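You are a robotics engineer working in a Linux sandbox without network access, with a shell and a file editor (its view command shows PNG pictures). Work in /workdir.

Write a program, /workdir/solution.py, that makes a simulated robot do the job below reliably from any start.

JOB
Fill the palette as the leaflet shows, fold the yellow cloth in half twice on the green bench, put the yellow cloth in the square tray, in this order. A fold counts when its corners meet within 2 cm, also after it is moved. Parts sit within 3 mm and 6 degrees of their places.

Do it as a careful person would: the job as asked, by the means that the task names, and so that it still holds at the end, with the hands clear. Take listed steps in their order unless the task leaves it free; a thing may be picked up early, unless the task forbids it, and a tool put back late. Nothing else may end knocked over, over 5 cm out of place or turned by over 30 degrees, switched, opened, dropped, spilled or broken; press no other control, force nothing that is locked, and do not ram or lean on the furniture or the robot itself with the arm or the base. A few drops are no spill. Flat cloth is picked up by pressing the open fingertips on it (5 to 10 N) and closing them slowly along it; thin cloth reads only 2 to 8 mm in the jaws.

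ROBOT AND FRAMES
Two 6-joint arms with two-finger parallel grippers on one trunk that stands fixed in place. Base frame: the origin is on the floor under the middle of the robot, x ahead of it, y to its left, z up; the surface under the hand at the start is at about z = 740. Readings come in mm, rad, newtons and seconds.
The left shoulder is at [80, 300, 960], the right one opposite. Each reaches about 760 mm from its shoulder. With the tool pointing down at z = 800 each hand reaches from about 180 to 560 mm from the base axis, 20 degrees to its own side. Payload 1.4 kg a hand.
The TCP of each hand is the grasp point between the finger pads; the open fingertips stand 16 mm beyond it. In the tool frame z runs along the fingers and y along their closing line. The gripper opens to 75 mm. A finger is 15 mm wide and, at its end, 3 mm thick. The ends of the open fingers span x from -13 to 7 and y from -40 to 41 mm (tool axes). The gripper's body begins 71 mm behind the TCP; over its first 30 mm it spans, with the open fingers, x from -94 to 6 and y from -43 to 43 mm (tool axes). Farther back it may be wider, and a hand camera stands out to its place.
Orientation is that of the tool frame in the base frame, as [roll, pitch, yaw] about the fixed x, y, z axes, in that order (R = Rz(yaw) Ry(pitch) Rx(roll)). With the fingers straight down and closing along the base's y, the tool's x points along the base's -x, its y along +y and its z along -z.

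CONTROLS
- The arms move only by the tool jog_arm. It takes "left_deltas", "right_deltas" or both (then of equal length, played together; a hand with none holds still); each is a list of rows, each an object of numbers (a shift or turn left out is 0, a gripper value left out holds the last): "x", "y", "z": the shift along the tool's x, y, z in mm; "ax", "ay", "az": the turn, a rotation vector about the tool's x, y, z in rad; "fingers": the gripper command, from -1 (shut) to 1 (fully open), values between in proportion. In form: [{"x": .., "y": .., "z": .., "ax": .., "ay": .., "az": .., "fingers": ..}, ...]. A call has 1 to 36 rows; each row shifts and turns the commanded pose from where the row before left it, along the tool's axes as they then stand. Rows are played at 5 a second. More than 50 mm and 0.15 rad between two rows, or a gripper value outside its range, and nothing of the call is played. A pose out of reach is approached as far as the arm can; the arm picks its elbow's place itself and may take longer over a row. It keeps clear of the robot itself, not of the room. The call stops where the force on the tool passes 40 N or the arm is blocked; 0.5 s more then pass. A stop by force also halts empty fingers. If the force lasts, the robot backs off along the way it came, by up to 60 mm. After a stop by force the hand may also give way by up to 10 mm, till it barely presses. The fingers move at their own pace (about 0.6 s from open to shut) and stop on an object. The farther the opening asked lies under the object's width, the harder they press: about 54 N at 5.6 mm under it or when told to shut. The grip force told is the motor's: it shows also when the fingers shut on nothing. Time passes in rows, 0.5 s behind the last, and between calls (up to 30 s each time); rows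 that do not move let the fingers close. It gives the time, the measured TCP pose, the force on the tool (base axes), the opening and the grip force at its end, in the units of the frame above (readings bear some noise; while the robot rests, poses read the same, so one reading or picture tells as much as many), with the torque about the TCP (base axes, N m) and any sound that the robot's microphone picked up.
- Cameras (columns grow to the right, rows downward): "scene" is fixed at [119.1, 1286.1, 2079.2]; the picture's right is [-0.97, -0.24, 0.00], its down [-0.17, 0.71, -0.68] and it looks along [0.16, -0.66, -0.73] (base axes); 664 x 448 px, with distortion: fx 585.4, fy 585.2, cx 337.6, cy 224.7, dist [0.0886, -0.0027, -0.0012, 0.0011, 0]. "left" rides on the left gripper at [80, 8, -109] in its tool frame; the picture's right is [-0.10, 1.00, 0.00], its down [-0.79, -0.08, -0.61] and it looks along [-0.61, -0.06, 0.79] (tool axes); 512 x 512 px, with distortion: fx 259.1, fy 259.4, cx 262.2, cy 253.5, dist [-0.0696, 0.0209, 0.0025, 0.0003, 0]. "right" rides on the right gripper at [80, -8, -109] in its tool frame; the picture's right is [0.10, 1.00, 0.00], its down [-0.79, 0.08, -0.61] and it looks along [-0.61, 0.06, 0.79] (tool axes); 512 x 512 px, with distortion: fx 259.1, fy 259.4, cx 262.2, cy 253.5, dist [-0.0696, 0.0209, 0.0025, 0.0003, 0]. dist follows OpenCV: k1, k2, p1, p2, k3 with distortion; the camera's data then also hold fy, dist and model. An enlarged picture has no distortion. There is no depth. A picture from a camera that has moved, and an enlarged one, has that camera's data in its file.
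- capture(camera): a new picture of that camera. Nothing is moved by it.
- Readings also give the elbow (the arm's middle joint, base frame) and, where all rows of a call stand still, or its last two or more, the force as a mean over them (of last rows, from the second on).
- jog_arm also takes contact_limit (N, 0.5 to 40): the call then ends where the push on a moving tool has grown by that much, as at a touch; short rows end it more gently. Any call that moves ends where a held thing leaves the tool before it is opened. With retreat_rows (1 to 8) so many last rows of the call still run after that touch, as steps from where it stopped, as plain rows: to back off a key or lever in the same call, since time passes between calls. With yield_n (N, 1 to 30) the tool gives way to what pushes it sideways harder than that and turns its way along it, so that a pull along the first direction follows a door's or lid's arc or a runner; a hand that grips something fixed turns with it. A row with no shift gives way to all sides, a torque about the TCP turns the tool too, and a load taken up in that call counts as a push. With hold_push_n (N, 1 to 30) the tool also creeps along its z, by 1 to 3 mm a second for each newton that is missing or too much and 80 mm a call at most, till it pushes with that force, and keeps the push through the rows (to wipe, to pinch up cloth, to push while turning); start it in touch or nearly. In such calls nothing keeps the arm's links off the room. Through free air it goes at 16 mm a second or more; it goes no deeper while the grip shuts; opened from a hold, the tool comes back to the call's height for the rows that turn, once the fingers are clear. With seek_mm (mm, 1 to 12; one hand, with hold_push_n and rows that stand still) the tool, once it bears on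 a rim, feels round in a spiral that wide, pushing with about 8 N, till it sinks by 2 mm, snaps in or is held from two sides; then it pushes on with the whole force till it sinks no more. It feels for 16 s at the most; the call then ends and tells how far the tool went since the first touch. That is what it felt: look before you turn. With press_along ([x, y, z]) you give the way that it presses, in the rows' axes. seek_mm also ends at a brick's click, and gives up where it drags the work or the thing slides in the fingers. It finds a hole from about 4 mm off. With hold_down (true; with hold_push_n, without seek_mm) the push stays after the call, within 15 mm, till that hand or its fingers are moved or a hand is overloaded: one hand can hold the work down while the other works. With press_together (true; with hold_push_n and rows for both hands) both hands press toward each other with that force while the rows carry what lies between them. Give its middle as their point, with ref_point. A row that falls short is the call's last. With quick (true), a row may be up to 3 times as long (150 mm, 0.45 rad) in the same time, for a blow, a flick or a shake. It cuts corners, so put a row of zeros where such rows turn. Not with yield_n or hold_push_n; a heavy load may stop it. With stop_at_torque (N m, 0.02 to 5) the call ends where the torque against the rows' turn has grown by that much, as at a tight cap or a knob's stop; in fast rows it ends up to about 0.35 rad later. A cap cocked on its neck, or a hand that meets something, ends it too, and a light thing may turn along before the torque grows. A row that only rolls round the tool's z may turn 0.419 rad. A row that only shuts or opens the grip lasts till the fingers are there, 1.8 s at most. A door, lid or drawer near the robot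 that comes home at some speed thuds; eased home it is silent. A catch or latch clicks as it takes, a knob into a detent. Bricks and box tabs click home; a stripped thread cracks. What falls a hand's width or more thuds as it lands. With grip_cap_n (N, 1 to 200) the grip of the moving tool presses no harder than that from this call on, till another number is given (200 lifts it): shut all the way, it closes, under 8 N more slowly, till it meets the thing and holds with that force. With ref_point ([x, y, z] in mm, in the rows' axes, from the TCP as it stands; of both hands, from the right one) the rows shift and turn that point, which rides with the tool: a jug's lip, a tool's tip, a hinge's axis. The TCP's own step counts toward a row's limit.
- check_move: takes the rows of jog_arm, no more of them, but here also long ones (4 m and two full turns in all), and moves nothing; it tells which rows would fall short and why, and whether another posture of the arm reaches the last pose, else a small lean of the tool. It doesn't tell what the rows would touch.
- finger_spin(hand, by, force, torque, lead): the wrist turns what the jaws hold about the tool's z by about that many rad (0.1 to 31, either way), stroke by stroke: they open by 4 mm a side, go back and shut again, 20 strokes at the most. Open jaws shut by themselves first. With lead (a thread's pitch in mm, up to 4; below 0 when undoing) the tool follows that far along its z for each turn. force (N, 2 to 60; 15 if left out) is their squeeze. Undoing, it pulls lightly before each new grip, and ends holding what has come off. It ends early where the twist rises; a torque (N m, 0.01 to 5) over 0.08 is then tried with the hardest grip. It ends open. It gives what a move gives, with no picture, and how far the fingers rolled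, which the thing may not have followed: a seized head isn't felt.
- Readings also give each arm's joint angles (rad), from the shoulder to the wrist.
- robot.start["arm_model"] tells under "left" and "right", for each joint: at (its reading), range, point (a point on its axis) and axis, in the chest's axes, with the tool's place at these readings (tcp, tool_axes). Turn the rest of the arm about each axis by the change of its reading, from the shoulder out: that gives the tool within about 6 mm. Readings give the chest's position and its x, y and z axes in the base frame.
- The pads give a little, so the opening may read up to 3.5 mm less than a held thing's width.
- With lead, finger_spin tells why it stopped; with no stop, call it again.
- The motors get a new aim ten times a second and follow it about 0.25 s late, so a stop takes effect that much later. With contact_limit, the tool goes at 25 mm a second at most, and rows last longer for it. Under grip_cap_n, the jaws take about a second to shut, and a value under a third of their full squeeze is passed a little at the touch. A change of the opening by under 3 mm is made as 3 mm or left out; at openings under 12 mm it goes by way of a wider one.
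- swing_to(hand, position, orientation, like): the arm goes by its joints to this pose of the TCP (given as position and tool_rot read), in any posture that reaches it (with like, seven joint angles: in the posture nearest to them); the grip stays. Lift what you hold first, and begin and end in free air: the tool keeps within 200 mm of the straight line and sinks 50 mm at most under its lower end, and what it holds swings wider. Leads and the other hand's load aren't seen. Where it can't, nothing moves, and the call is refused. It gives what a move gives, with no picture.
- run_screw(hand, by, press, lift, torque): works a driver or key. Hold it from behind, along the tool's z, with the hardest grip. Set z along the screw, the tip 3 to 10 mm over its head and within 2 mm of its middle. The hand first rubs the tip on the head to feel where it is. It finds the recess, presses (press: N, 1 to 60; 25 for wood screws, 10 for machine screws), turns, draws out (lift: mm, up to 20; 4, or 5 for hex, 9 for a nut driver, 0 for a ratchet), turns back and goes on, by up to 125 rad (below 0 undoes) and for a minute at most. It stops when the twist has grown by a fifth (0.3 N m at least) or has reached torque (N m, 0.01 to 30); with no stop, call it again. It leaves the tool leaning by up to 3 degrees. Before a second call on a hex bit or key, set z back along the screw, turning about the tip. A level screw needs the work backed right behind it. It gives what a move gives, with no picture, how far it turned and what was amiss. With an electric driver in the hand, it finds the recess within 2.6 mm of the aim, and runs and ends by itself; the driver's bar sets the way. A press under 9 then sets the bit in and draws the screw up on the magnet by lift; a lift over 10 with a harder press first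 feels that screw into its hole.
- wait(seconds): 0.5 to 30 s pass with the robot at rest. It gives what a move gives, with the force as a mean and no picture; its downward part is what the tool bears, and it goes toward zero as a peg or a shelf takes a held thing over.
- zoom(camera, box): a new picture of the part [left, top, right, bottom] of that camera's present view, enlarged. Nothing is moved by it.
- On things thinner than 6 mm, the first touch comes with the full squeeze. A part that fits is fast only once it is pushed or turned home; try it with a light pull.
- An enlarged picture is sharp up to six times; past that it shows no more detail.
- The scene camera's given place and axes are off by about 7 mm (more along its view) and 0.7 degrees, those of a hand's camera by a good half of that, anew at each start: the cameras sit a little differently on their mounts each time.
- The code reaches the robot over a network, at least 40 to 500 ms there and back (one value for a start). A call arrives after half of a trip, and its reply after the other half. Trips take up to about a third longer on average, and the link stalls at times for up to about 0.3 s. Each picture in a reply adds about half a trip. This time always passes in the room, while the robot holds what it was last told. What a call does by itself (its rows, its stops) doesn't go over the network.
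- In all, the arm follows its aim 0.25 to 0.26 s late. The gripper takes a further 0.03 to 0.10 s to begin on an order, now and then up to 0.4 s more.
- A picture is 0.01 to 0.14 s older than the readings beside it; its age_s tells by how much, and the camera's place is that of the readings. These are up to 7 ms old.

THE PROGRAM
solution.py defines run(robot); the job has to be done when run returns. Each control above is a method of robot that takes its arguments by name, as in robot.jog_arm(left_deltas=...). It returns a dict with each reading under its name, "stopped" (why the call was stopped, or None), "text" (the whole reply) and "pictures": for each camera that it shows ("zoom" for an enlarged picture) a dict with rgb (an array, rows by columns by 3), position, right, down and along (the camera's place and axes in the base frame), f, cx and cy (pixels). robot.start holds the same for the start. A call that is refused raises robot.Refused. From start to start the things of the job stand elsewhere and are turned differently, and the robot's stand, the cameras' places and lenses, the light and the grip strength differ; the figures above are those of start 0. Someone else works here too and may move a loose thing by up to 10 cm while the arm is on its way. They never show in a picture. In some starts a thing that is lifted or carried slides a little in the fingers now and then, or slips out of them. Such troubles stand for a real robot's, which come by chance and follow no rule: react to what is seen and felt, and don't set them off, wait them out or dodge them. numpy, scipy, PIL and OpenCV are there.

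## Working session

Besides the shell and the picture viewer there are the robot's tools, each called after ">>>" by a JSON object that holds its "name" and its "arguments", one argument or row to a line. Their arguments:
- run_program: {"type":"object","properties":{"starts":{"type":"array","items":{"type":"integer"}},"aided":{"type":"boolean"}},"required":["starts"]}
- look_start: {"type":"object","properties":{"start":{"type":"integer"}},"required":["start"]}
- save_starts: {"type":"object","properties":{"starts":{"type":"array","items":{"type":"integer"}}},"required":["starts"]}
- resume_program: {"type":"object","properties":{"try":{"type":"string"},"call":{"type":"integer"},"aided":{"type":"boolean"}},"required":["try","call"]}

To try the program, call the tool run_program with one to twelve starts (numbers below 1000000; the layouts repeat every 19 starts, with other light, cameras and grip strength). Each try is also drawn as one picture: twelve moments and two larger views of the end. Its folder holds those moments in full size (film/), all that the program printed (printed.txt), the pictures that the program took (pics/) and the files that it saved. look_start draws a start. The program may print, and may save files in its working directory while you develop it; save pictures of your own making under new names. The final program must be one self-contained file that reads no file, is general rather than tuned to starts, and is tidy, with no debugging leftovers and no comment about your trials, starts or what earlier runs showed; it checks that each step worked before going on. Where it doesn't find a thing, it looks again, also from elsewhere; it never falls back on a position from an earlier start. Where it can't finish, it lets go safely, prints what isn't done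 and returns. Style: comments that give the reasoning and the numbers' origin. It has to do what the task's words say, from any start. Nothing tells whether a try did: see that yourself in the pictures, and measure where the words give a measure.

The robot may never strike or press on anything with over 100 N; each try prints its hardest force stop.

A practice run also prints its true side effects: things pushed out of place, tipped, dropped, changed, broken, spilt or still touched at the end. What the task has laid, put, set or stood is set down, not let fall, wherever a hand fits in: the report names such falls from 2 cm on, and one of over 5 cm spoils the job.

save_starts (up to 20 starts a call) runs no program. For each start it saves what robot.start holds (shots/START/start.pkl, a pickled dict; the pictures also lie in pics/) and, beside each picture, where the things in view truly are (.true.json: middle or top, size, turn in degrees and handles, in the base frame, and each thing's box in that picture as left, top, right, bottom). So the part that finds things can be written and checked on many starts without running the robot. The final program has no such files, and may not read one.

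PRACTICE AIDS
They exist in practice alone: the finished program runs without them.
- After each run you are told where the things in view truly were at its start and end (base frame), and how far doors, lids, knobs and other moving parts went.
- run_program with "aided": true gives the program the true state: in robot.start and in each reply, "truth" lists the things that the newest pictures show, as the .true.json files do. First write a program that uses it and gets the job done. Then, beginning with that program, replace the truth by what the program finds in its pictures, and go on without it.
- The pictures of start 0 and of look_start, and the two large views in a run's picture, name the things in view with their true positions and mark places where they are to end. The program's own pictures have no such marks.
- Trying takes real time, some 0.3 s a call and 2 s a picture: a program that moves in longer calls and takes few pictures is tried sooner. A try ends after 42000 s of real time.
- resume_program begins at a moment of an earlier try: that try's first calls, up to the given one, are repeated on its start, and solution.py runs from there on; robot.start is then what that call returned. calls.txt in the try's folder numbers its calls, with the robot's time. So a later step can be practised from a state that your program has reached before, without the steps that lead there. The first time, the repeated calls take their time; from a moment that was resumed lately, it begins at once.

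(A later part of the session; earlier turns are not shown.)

```bash
cd /workdir && for s in 2 21 6 44; do echo "== $s"; awk '/^  rim left/{f=1} f{print} /^iron2/{if(f){exit}}' runs/063_start$s/notes.txt | cut -c1-260; done
```

```text
== 2
  rim left corner [279.7 -87.3 740. ] log 36
  PLOUGH left 36.0 w 1.9 down [2.4 1.2 5. ] slid [3.  9.9 1.1] lean 0.0 -0.07 [[-3, -6, 0], [-5, -8, 0], [-17, 16, 3], [4, 14, 0]] corner [-30.4 -29.2] held [[33, 6, 16], [30, -5, 20]]
  rim left corner [277.3 -80.4 740. ] log 37
  PLOUGH left 40.0 w 2.5 down [2.  0.8 4.9] slid [-0.8 16.4  0.2] lean 0.0 -0.07 [[1, 1, 0], [1, 0, 0], [0, 17, 22], [8, 11, 11]] corner [-30.4 -32.8] held [[30, -2, -7], [21, -12, 7]]
  rim left corner [267.4 -80.8 740. ] log 38
  PLOUGH left 44.0 w 2.7 down [1.4 1.5 4.9] slid [ 1.3 16.1  0.5] lean 0.0 -0.07 [[-1, -4, 3], [-14, -12, 0], [7, 19, 35], [5, 10, 9]] corner [-30.  -37.5] held [[23, -3, -16], [19, -15, 9]]
  lifted L1 [296, 222, 745] 2-1 [-9, -6, 0] | L4 [274, -41, 774] 3-4 [-3, 13, 22] d [11, 26] top 796.0 log 39
   held [[23, -2, -14], [19, -11, 10]]
  rim right corner [389.7 -61.8 740. ] log 40
  PLOUGH right 36.0 w 2.3 down [2.7 2.7 0.3] slid [ 3.4 20.5 -0.3] lean 0.2 -0.07 [[6, 0, 0], [5, 0, 0], [0, 1, -1], [0, 0, 1]] corner [ 15.1 -34. ] held [[116, 39, -12], [109, 13, -8]]
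  up L1 [302, 222, 745] 2-1 [-10, -6, 0] | L4 [277, -9, 810] 3-4 [-4, 23, 12] d [12, 26] top 837.0 log 41
   held [[23, -1, -16], [20, -11, 8]] span 95
   sight left tip [293.  214.5 741.5] edges [array([288. , 170. , 741.5]), array([333.6, 219.5, 741.5])] true [292. 216. 744.] log 41
  close L1 [301, 222, 745] 2 [-9, -6, -1] 3 [3, -35, 68] 4 [5, -58, 58] max 82 top 825.0 log 42
   lower [299.7 225.7 740. ] seen [291.8 222.5 740. ] holds [ 28.5 -25.6] held [[23, -5, -16], [20, -14, 7]]
  over L1 [301, 231, 741] 2 [-11, -5, 2] 3 [3, -12, 40] 4 [4, -36, 32] max 48 top 801.0 log 42
   tips [array([323.1, 196.2, 756.3]), array([411.9, 176.9, 767.9])] off [array([ 2.8, -0.7,  2.3]), array([-2.1,  0.2,  1.9])]
  right off L1 [301, 231, 741] 2 [-11, -5, 2] 3 [2, -12, 40] 4 [4, -36, 32] max 48 top 802.0 log 43
fold2 L1 [301, 231, 741] 2 [-11, -5, 1] 3 [6, 29, 3] 4 [-4, 9, 10] max 38 top 765.0 log 43
  IRON left 0.064 0.054 down [ 0.6 -0.5  6.2] slid [ 2.4 22.   1.5] lean 0.06
   swept L1 [295, 220, 741] 2 [-10, -7, 0] 3 [-2, 32, 5] 4 [-5, 13, 9] max 40 top 761.0 log 44
iron2 L1 [295, 221, 741] 2 [-11, -6, 0] 3 [-1, 33, 5] 4 [-6, 14, 8] max 41 top 761.0 log 44
== 21
  rim left corner [307.7 -95.  740. ] log 36
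  PLOUGH left 36.0 w 2.3 down [2.1 1.  4.5] slid [-3.2 16.3  1. ] lean 0.0 0.02 [[-1, -3, 0], [-1, -4, -1], [2, 4, 4], [8, 12, 0]] corner [-27.4 -31.5] held [[31, -13, 14], [18, -15, 18]]
  rim left corner [300.5 -90.2 740. ] log 37
  PLOUGH left 40.0 w 2.6 down [1.3 1.9 4.5] slid [ 1.9 15.   0.7] lean 0.0 0.02 [[0, 0, 0], [1, 0, 0], [8, 15, 25], [-7, 29, 12]] corner [-26.6 -36.4] held [[25, -4, -12], [22, -1, 8]]
  lifted L1 [298, 216, 750] 2-1 [6, 9, 4] | L4 [302, -41, 774] 3-4 [-4, 0, 19] d [12, 19] top 793.0 log 38
   held [[26, 0, -10], [23, 2, 9]]
  rim right corner [433.8 -33.4 740. ] log 39
  PLOUGH right 36.0 w 3.4 down [ 2.2  4.2 -1.5] slid [-5.  16.   0.7] lean 0.2 0.02 [[0, 1, 0], [0, 1, 0], [0, 0, 0], [0, 1, 0]] corner [ 18.4 -33.7] held [[126, 10, -9], [118, -3, 2]]
  up L1 [296, 215, 750] 2-1 [6, 9, 4] | L4 [306, -8, 803] 3-4 [-6, 12, 12] d [12, 18] top 817.0 log 40
   held [[25, 5, -11], [21, 4, 6]] span 104
   sight left tip [303.  207.8 741.5] edges [array([304.7, 172.2, 741.5]), array([348. , 226.6, 741.5])] true [295. 202. 749.] log 40
  close L1 [295, 202, 749] 2 [3, 10, 5] 3 [10, -17, 55] 4 [14, -32, 44] max 58 top 806.0 log 41
   lower [297.9 217.4 740. ] seen [303.6 225.7 740. ] holds [ 30.8 -19.2] held [[26, 4, -12], [22, 1, 7]]
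  over L1 [295, 202, 746] 2 [4, 10, 5] 3 [17, 24, 25] 4 [22, 11, 14] max 39 top 784.0 log 41
   tips [array([337.1, 206.3, 754.1]), array([437.6, 191.8, 768.6])] off [array([ 2.8, -0.2,  0.1]), array([-1.4,  0.3,  2.6])]
  right off L1 [294, 202, 741] 2 [3, 9, 5] 3 [14, 24, 32] 4 [19, 11, 20] max 42 top 773.0 log 42
fold2 L1 [295, 201, 746] 2 [2, 10, 1] 3 [7, 34, 0] 4 [13, 20, 7] max 35 top 765.0 log 42
  IRON left 0.06 0.063 down [-0.9  0.2  6.6] slid [ 0.7 21.4  1.8] lean 0.06
   swept L1 [293, 189, 742] 2 [2, 9, 1] 3 [5, 33, 3] 4 [13, 20, 12] max 34 top 764.0 log 43
iron2 L1 [293, 191, 743] 2 [1, 9, 2] 3 [5, 33, 2] 4 [12, 21, 8] max 33 top 763.0 log 43
== 6
  rim left corner [ 293.4 -119.7  740. ] log 42
  PLOUGH left 36.0 w 2.6 down [0.7 2.  5.2] slid [-1.4 18.3  0.3] lean 0.05 0.03 [[-2, -5, 0], [-3, -6, 0], [9, 16, 22], [4, 26, 14]] corner [-25.8 -32.8] held [[17, -5, -5], [22, -4, 5]]
  lifted L1 [279, 187, 742] 2-1 [7, 8, 3] | L4 [291, -73, 773] 3-4 [7, 0, 12] d [11, 14] top 785.0 log 43
   held [[15, -2, -3], [22, 0, 9]]
  rim right corner [ 415.6 -110.   740. ] log 44
  PLOUGH right 36.0 w 3.7 down [ 2.4  2.7 -2.3] slid [-1.1 16.5 -0.5] lean 0.2 0.03 [[2, 0, 0], [2, 0, 0], [0, 0, 0], [0, 0, 0]] corner [ 18.6 -32. ] held [[107, 49, -7], [110, 41, 4]]
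  up L1 [281, 187, 742] 2-1 [7, 8, 3] | L4 [293, -42, 805] 3-4 [5, 7, 10] d [11, 13] top 821.0 log 45
   held [[16, 0, -6], [22, 1, 6]] span 95
   sight left tip [284.4 189.  741.5] edges [array([285.2, 149. , 741.5]), array([319. , 197.5, 741.5])] true [281. 187. 742.] log 45
  close L1 [281, 187, 742] 2 [7, 8, 3] 3 [17, -33, 62] 4 [12, -40, 53] max 73 top 810.0 log 46
   lower [283.6 191.5 740. ] seen [283.7 196.4 740. ] holds [ 30.3 -15. ] held [[19, -3, -5], [24, -1, 6]]
  over L1 [281, 187, 741] 2 [6, 8, 4] 3 [18, 9, 29] 4 [13, 1, 22] max 35 top 785.0 log 46
   tips [array([316.7, 181. , 753.8]), array([407.7, 162.5, 767.6])] off [array([ 2.7, -0.4, -0.2]), array([-2.1, -0.9,  1.6])]
  right off L1 [281, 187, 741] 2 [6, 8, 4] 3 [18, 9, 29] 4 [12, 1, 22] max 35 top 774.0 log 47
fold2 L1 [281, 187, 741] 2 [4, 7, 1] 3 [4, 23, 1] 4 [2, 10, 5] max 23 top 761.0 log 47
  IRON left 0.06 0.061 down [0.1 0.2 6. ] slid [-0.5 21.9  1.9] lean 0.06
   swept L1 [277, 175, 741] 2 [4, 8, 1] 3 [2, 23, 0] 4 [3, 21, 2] max 23 top 761.0 log 48
iron2 L1 [277, 177, 741] 2 [4, 8, 1] 3 [3, 23, 0] 4 [4, 21, 2] max 23 top 761.0 log 48
== 44
  rim left corner [ 303.9 -121.   740. ] log 52
  PLOUGH left 36.0 w 3.2 down [0.5 1.5 5.6] slid [ 1.  19.6  0.9] lean 0.1 0.0 [[-2, -6, 0], [-2, -5, 0], [14, 11, 24], [7, 23, 8]] corner [-26.5 -31.5] held [[23, -1, -7], [34, -6, 9]]
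  lifted L1 [287, 190, 741] 2-1 [-2, -6, 1] | L4 [297, -78, 766] 3-4 [9, 6, 20] d [6, 23] top 786.0 log 53
   held [[23, 1, -5], [32, -2, 16]]
  rim right corner [ 420.3 -108.3  740. ] log 54
  PLOUGH right 36.0 w 2.6 down [ 1.7  2.9 -2.5] slid [-1.1 14.9 -0.4] lean 0.2 0.0 [[5, 1, 0], [5, 1, 0], [0, 1, 0], [0, 0, 0]] corner [ 18.4 -32.8] held [[106, 45, -6], [109, 27, 7]]
  up L1 [292, 191, 741] 2-1 [-2, -6, 1] | L4 [298, -52, 797] 3-4 [5, 16, 14] d [6, 22] top 827.0 log 55
   held [[23, 4, -5], [30, 0, 16]] span 88
   sight left tip [293.7 191.5 741.5] edges [array([289.7, 150.3, 741.5]), array([334.3, 193.2, 741.5])] true [292. 192. 741.] log 55
  close L1 [292, 192, 741] 2 [-2, -6, 1] 3 [8, -43, 60] 4 [1, -60, 49] max 77 top 818.0 log 56
   lower [290. 184. 740.] seen [289.7 193.2 740. ] holds [ 29.5 -15.5] held [[25, 1, -6], [32, -3, 14]]
  over L1 [292, 191, 743] 2 [0, 0, 2] 3 [6, 2, 25] 4 [0, -18, 20] max 27 top 793.0 log 56
   tips [array([321.8, 176.9, 755.6]), array([405.4, 156.6, 768. ])] off [array([ 2.6, -0.8,  1.6]), array([-1.8,  0.4,  2. ])]
  right off L1 [291, 191, 741] 2 [0, 0, 1] 3 [4, 2, 27] 4 [-3, -18, 21] max 28 top 771.0 log 57
fold2 L1 [291, 192, 741] 2 [0, 0, 1] 3 [-10, 18, 16] 4 [-8, -4, 32] max 33 top 773.0 log 57
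  IRON left 0.063 0.056 down [-0.2  0.8  5.9] slid [ 0.3 20.7  1.5] lean 0.06
   swept L1 [287, 181, 741] 2 [0, 0, 1] 3 [-16, 23, 9] 4 [-13, 5, 18] max 29 top 760.0 log 58
iron2 L1 [287, 184, 741] 2 [0, 0, 1] 3 [-16, 24, 7] 4 [-14, 6, 16] max 30 top 759.0 log 58
```

```bash
cd /workdir && for s in 9 10 19 25 38 47 28; do echo "== $s"; awk '/^  rim left/{f=1} f{print} /^iron2/{if(f){exit}}' runs/063_start$s/notes.txt | grep -v -E "IRON|swept|rim right|PLOUGH right|  up|right off" | cut -c1-260; done
```

```text
== 9
  rim left corner [ 292.6 -118.9  740. ] log 36
  PLOUGH left 36.0 w 3.4 down [1.7 1.7 5.2] slid [-6.  21.3  0.7] lean 0.05 0.11 [[-3, -5, -1], [-4, -6, -1], [3, 15, 13], [3, 22, 13]] corner [-24.4 -31.5] held [[21, -8, 4], [21, -9, 5]]
  lifted L1 [281, 189, 745] 2-1 [4, 7, 1] | L4 [290, -80, 774] 3-4 [-2, 3, 1] d [8, 4] top 775.0 log 37
   held [[23, -5, 6], [21, -8, 7]]
   held [[22, -3, 6], [19, -6, 6]] span 67
   sight left tip [288.1 195.6 741.5] edges [array([284. , 155.2, 741.5]), array([327.3, 196.9, 741.5])] true [285. 197. 746.] log 39
  close L1 [282, 190, 745] 2 [3, 7, 1] 3 [12, -41, 50] 4 [14, -46, 52] max 74 top 797.0 log 40
   lower [287.8 192.  740. ] seen [283.4 196.3 740. ] holds [ 28.  -14.8] held [[24, -2, 4], [22, -7, 6]]
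  over L1 [282, 198, 741] 2 [2, 7, 1] 3 [8, -8, 24] 4 [10, -15, 29] max 36 top 772.0 log 40
   tips [array([311.8, 181. , 756.8]), array([379.6, 160.3, 769.7])] off [array([ 0.4, -0.4,  2.8]), array([ 0.9, -0.2,  3.7])]
fold2 L1 [282, 198, 741] 2 [1, 7, 1] 3 [4, 4, 10] 4 [9, -4, 10] max 16 top 772.0 log 41
iron2 L1 [275, 187, 741] 2 [0, 5, 1] 3 [3, 3, 6] 4 [5, -4, 9] max 13 top 773.0 log 42
== 10
  rim left corner [ 295.2 -119.4  740. ] log 42
  PLOUGH left 36.0 w 2.4 down [2.8 0.1 3.9] slid [-1.5 19.2  0.5] lean 0.1 -0.01 [[-4, -6, -1], [-6, -10, 0], [9, 18, 16], [11, 21, 16]] corner [-29.2 -29.7] held [[23, -5, -1], [20, -7, 0]]
  lifted L1 [292, 185, 744] 2-1 [7, 6, -1] | L4 [297, -75, 777] 3-4 [-3, 1, 1] d [9, 3] top 778.0 log 43
   held [[24, -3, 2], [21, -3, 3]]
   held [[23, -3, 1], [20, -2, 4]] span 84
   sight left tip [297.4 185.4 741.5] edges [array([296.3, 147.7, 741.5]), array([339.2, 189.1, 741.5])] true [299. 191. 744.] log 45
  close L1 [292, 186, 745] 2 [7, 5, -1] 3 [17, -38, 55] 4 [19, -40, 53] max 71 top 802.0 log 46
   lower [300.  190.3 740. ] seen [297.  189.8 740. ] holds [ 31.6 -14.6] held [[22, -4, 0], [20, -4, 3]]
  over L1 [294, 195, 741] 2 [6, 5, 1] 3 [15, -11, 27] 4 [18, -14, 26] max 35 top 781.0 log 46
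   tips [array([330.1, 174.3, 755.7]), array([412.3, 148.9, 766.2])] off [array([ 1.5, -0.8,  1.7]), array([ 0.3, -2.2,  0.2])]
fold2 L1 [293, 194, 742] 2 [5, 5, 0] 3 [7, 6, 13] 4 [14, -1, 12] max 18 top 767.0 log 47
iron2 L1 [288, 183, 741] 2 [4, 5, 1] 3 [5, 8, 10] 4 [10, 3, 10] max 14 top 766.0 log 48
== 19
  rim left corner [ 294.8 -112.4  740. ] log 42
  PLOUGH left 36.0 w 3.1 down [1.2 0.6 4.5] slid [ 0.4 17.9  0.4] lean 0.05 -0.01 [[-4, -7, 0], [-4, -8, 0], [13, 16, 24], [5, 25, 12]] corner [-27.5 -30.3] held [[16, -4, -8], [24, -4, 5]]
  lifted L1 [294, 194, 747] 2-1 [2, 1, 10] | L4 [295, -71, 771] 3-4 [9, 5, 15] d [10, 18] top 786.0 log 43
   held [[16, 0, -5], [25, -3, 11]]
   held [[16, 2, -5], [24, -1, 11]] span 72
   sight left tip [298.5 193.7 741.5] edges [array([293. , 152.7, 741.5]), array([340.6, 198.6, 741.5])] true [294. 194. 747.] log 45
  close L1 [294, 194, 747] 2 [2, 2, 10] 3 [17, -33, 57] 4 [8, -47, 47] max 68 top 809.0 log 46
   lower [296.5 195.6 740. ] seen [293.5 199.1 740. ] holds [ 30.  -14.9] held [[17, -1, -7], [26, -4, 10]]
  over L1 [295, 203, 747] 2 [2, 2, 10] 3 [14, -3, 24] 4 [4, -17, 14] max 28 top 777.0 log 46
   tips [array([324.5, 183.4, 755.3]), array([396. , 160.2, 763.5])] off [array([ 1. , -0.8,  1.3]), array([ 0.3, -0.9, -2.5])]
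fold2 L1 [294, 204, 741] 2 [1, 3, 8] 3 [1, 8, 10] 4 [1, -1, 11] max 13 top 759.0 log 47
iron2 L1 [289, 194, 741] 2 [1, 3, 7] 3 [0, 8, 9] 4 [-1, 2, 10] max 12 top 758.0 log 48
== 25
  rim left corner [ 288.9 -109.2  740. ] log 48
  PLOUGH left 36.0 w 3.0 down [0.5 2.6 6. ] slid [ 0.9 15.8  0.8] lean 0.0 -0.04 [[-1, -4, 0], [-1, -4, 0], [5, 22, 15], [14, 24, 16]] corner [-27.6 -31.6] held [[27, 0, 5], [17, -3, 3]]
  lifted L1 [294, 200, 741] 2-1 [4, 4, 1] | L4 [297, -64, 774] 3-4 [-9, 2, -1] d [6, 9] top 774.0 log 49
   held [[26, 3, 6], [17, 1, 5]]
   held [[25, 6, 5], [16, 3, 5]] span 104
   sight left tip [301.9 199.1 741.5] edges [array([299.3, 159.5, 741.5]), array([344.9, 200.8, 741.5])] true [299. 198. 741.] log 51
  close L1 [299, 198, 741] 2 [4, 4, 1] 3 [5, -41, 51] 4 [13, -44, 54] max 72 top 817.0 log 52
   lower [298.  197.3 740. ] seen [300.9 202.5 740. ] holds [ 28.8 -17.6] held [[26, 4, 4], [18, 0, 4]]
  over L1 [300, 203, 741] 2 [4, 3, 2] 3 [9, -4, 16] 4 [16, -7, 22] max 28 top 791.0 log 52
   tips [array([333.2, 184.7, 755.8]), array([430.5, 159.6, 766.1])] off [array([ 3.5, -0.2,  1.8]), array([-2.1, -1. ,  0.1])]
fold2 L1 [299, 202, 741] 2 [3, 3, 1] 3 [-2, 8, 6] 4 [3, 3, 7] max 10 top 760.0 log 53
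iron2 L1 [295, 197, 741] 2 [3, 4, 1] 3 [-2, 11, 2] 4 [3, 10, 4] max 11 top 760.0 log 54
== 38
  rim left corner [ 297.6 -114.6  740. ] log 42
  PLOUGH left 36.0 w 3.4 down [-0.3  2.   5.3] slid [-3.2 17.5  0.5] lean 0.0 0.14 [[-2, -4, 0], [-2, -5, 1], [12, 15, 21], [0, 27, -2]] corner [-21.3 -35.4] held [[16, -9, -2], [23, -6, 20]]
  lifted L1 [256, 188, 752] 2-1 [5, 5, -5] | L4 [292, -71, 761] 3-4 [8, 6, 25] d [9, 27] top 786.0 log 43
   held [[15, 0, -4], [24, -2, 22]]
   held [[16, 2, -4], [25, 0, 18]] span 86
   sight left tip [260.7 188.  741.5] edges [array([257.1, 147.2, 741.5]), array([300.1, 198.9, 741.5])] true [261. 193. 747.] log 45
  close L1 [256, 188, 752] 2 [5, 5, -5] 3 [17, -37, 50] 4 [10, -55, 36] max 73 top 808.0 log 46
   lower [252.8 184.9 740. ] seen [250.8 191.9 740. ] holds [ 31.  -11.8] held [[16, 0, -5], [26, -2, 16]]
  over L1 [254, 204, 748] 2 [4, 7, 1] 3 [12, -11, 21] 4 [5, -29, 8] max 37 top 784.0 log 46
   tips [array([284.2, 179.7, 754.8]), array([369.1, 171.9, 767.4])] off [array([ 2.4, -0.4,  0.8]), array([-0.5,  0.6,  1.4])]
  call 262 jog_arm None [('left hand out of reach, approached as far as the arm can', "row 3 (row 3: the arm would meet the robot's body; short by 9.0 mm and 0.0 rad)")]
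fold2 L1 [253, 205, 747] 2 [3, 6, 2] 3 [4, -6, 23] 4 [9, -20, 21] max 33 top 770.0 log 47
iron2 L1 [249, 196, 744] 2 [2, 6, 1] 3 [0, 3, 4] 4 [2, -6, 10] max 15 top 761.0 log 48
== 47
  rim left corner [ 295.  -101.3  740. ] log 36
  PLOUGH left 36.0 w 2.9 down [2.3 1.2 4.1] slid [ 1.1 15.5  0.7] lean 0.0 -0.04 [[-2, -4, -1], [-5, -8, -1], [9, 13, 19], [12, 9, 13]] corner [-29.5 -30.1] held [[20, -7, -3], [17, -18, 3]]
  lifted L1 [307, 204, 750] 2-1 [-1, 1, 3] | L4 [293, -66, 774] 3-4 [6, 6, 7] d [3, 11] top 781.0 log 37
   held [[20, -4, 0], [26, -9, 8]]
   held [[21, -1, -3], [29, 0, 8]] span 102
   sight left tip [313.5 201.8 741.5] edges [array([305.4, 161.9, 741.5]), array([354.2, 206.4, 741.5])] true [310. 203. 750.] log 39
  close L1 [310, 203, 750] 2 [0, 2, 3] 3 [9, -34, 53] 4 [1, -39, 46] max 64 top 812.0 log 40
   lower [308.9 207.8 740. ] seen [307.3 208.4 740. ] holds [ 30.5 -16.6] held [[21, -2, -3], [29, -1, 5]]
  over L1 [308, 206, 741] 2 [0, 2, 1] 3 [12, 1, 27] 4 [4, -7, 21] max 30 top 789.0 log 40
   tips [array([339. , 191.3, 754.3]), array([437.1, 165.8, 768.8])] off [array([ 1.1, -0.4,  0.3]), array([-1.5,  0. ,  2.8])]
fold2 L1 [308, 205, 742] 2 [-1, 2, 3] 3 [4, 19, 2] 4 [1, 9, 7] max 20 top 760.0 log 41
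iron2 L1 [302, 196, 742] 2 [0, 2, 3] 3 [3, 19, 1] 4 [4, 17, 6] max 19 top 759.0 log 42
== 28
  rim left corner [ 296.8 -114.2  740. ] log 36
  PLOUGH left 36.0 w 3.3 down [1.  0.5 5.7] slid [-2.2 20.8  0.7] lean 0.05 0.01 [[-4, -7, 0], [-5, -9, 0], [3, 16, 10], [2, 27, 13]] corner [-26.8 -30.7] held [[21, -11, 6], [24, -6, 6]]
  lifted L1 [289, 191, 741] 2-1 [3, 4, 1] | L4 [294, -68, 771] 3-4 [2, -3, 2] d [5, 4] top 777.0 log 37
   held [[22, -5, 8], [24, -2, 10]]
   held [[22, -2, 8], [24, 0, 8]] span 78
   sight left tip [292.2 193.4 741.5] edges [array([289.6, 153.5, 741.5]), array([333.1, 196. , 741.5])] true [292. 195. 742.] log 39
  close L1 [289, 191, 741] 2 [3, 4, 1] 3 [15, -40, 55] 4 [13, -40, 53] max 71 top 800.0 log 40
   lower [295.8 195.1 740. ] seen [289.3 195.7 740. ] holds [ 30.1 -14.3] held [[23, -3, 5], [25, -2, 6]]
  over L1 [288, 195, 741] 2 [2, 5, 0] 3 [11, -7, 23] 4 [9, -7, 22] max 27 top 780.0 log 40
   tips [array([320.7, 181.8, 755.5]), array([400.1, 160.4, 770. ])] off [array([1.3, 0.4, 1.5]), array([2.4, 0.9, 4. ])]
fold2 L1 [288, 195, 741] 2 [1, 5, 1] 3 [3, 16, 12] 4 [9, 1, 18] max 20 top 761.0 log 41
iron2 L1 [283, 184, 741] 2 [1, 4, 1] 3 [1, 18, 6] 4 [2, 14, 15] max 21 top 760.0 log 42
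```

```bash
cd /workdir && ls runs | sed 's/_start.*//' | uniq -c | tail -12; cat exp/h1.py; cat exp/show.py; cat exp/showtag.py; cat exp/vset.py; cat exp/w2.py
```

```text
     12 052
     12 053
      1 054
      1 055
     12 056
     12 057
     12 058
     12 059
     12 060
     12 061
      1 062
     12 063
"corner offsets call by call in a tagged step: h1.py RUN TAG starts"
import sys,re,numpy as np,ast
np.set_printoptions(precision=0,suppress=True,linewidth=200)
for s in sys.argv[3:]:
    rows=[]
    for l in open(f'/workdir/runs/{sys.argv[1]}_start{s}/trace.txt'):
        m=re.match(r'(\d+) (\S*) ([\d.]+) (\[.*?\]) (\[.*?\]) (\S+) (\S+) (\S+) (\S+) (\[.*\])',l); rows.append((int(m[1]),m[2],np.array(eval(m[4])),float(m[6]),float(m[8]),np.array(eval(m[10]))))
    last=None
    for i,(k,t,p,w,f,C) in enumerate(rows):
        if t!=sys.argv[2]: last=None; continue
        if last is None: o=np.argsort(C[:,2]); print('--',s)
        if last is None or abs(C-last).max()>1.5: C_=C[o]; print(k,p,w,f,'|',C_[0],*(C_[1:]-C_[0]).astype(int).tolist())
        last=C
import sys,glob,pickle
sys.path.insert(0,'/workdir/exp'); from sheet import sheet
# show.py RUNNO "ids" cols size [starts]
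ims=[];tags=[]
for r in sorted(glob.glob(f'/workdir/runs/{int(sys.argv[1]):03d}_*')):
    if len(sys.argv)>5 and r.split('start')[-1] not in sys.argv[5].split(','): continue
    L=pickle.load(open(r+'/log.pkl','rb')); n=len(L)
    for i in eval(sys.argv[2]):
        if -n<=i<n: ims.append(L[i]['pic']['rgb'][:,:,::-1]); tags.append(f"s{r.split('start')[-1]} {i%n} {L[i]['cam'][0]} {L[i]['tag']}")
sheet(ims,int(sys.argv[3]),int(sys.argv[4]),tags=tags)
import sys,glob,pickle
sys.path.insert(0,'/workdir/exp'); from sheet import sheet
# showtag.py RUNNO "tag:slice,..." cols size starts
ims=[];tags=[]
for s in sys.argv[5].split(','):
    L=pickle.load(open(f'/workdir/runs/{int(sys.argv[1]):03d}_start{s}/log.pkl','rb'))
    for part in sys.argv[2].split(';'):
        tag,ids=part.split('=')
        have=[i for i,l in enumerate(L) if l['tag']==tag]
        for k in eval(ids):
            if -len(have)<=k<len(have): i=have[k]; ims.append(L[i]['pic']['rgb'][:,:,::-1]); tags.append(f"s{s} {i} {L[i]['cam'][0]} {tag}")
sheet(ims,int(sys.argv[3]),int(sys.argv[4]),tags=tags)
"vset.py FIRSTRUN LASTRUN: appends the inspection pictures of runs to v/set/"
exec(open('/workdir/exp/off.py').read())
os.makedirs('/workdir/v/set',exist_ok=True); n=0
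class Jpg:
    def __init__(s,a): s.b=cv2.imencode('.jpg',np.ascontiguousarray(a),[cv2.IMWRITE_JPEG_QUALITY,98,cv2.IMWRITE_JPEG_SAMPLING_FACTOR,cv2.IMWRITE_JPEG_SAMPLING_FACTOR_444])[1]
    def __reduce__(s): return cv2.imdecode,(s.b,1)
for d in sorted(glob.glob('/workdir/runs/0[4-9][0-9]_start*')):
    if not int(sys.argv[1])<=int(os.path.basename(d)[:3])<=int(sys.argv[2]) or not os.path.exists(d+'/log.pkl'): continue
    try: L=pickle.load(open(d+'/log.pkl','rb'))
    except Exception as e: continue
    for i,l in enumerate(L):
        if l['tag'].rstrip('0123456789_') in('check','stack','intray') and l['cam']!='scene' and l['pic']['f']>500:
            l=dict(l,run=os.path.basename(d),i=i,truth={k:v for k,v in l['truth'].items() if k in('yellow cloth','square tray')}); l['pic']=dict(l['pic'],rgb=Jpg(l['pic']['rgb']))
            pickle.dump(l,open(f"/workdir/v/set/{l['run']}_{i:03d}.pkl",'wb')); n+=1
print(n)
"readings of all samples -> v/read.pkl"
exec(open('/workdir/exp/w0.py').read())
from multiprocessing import Pool
cv2.setNumThreads(1)
def one(s):
    o=[]
    for v in views(s):
        P=stacked_corners(v,s['corner'],s['outward']); o.append((P,width(P,v),v.pose[:3,3]))
    return o
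S=samples(); K=sys.argv[1].split(','); R=pickle.load(open('/workdir/v/read.pkl','rb')) if os.path.exists('/workdir/v/read.pkl') else {}
S=[s for s in S if s['kind'] in K]
with Pool(2) as p: R.update({s['name']:o for s,o in zip(S,p.map(one,S))})
pickle.dump(R,open('/workdir/v/read.pkl','wb'))
for k in K:
    print(k,*['%d:%s %s |'%(round(s['d']),'/'.join('%.0f'%o[1] for o in R[s['name']]),s['name']) for s in sorted((s for s in S if s['kind']==k and s['d'] is not None),key=lambda s:s['d'])])
```

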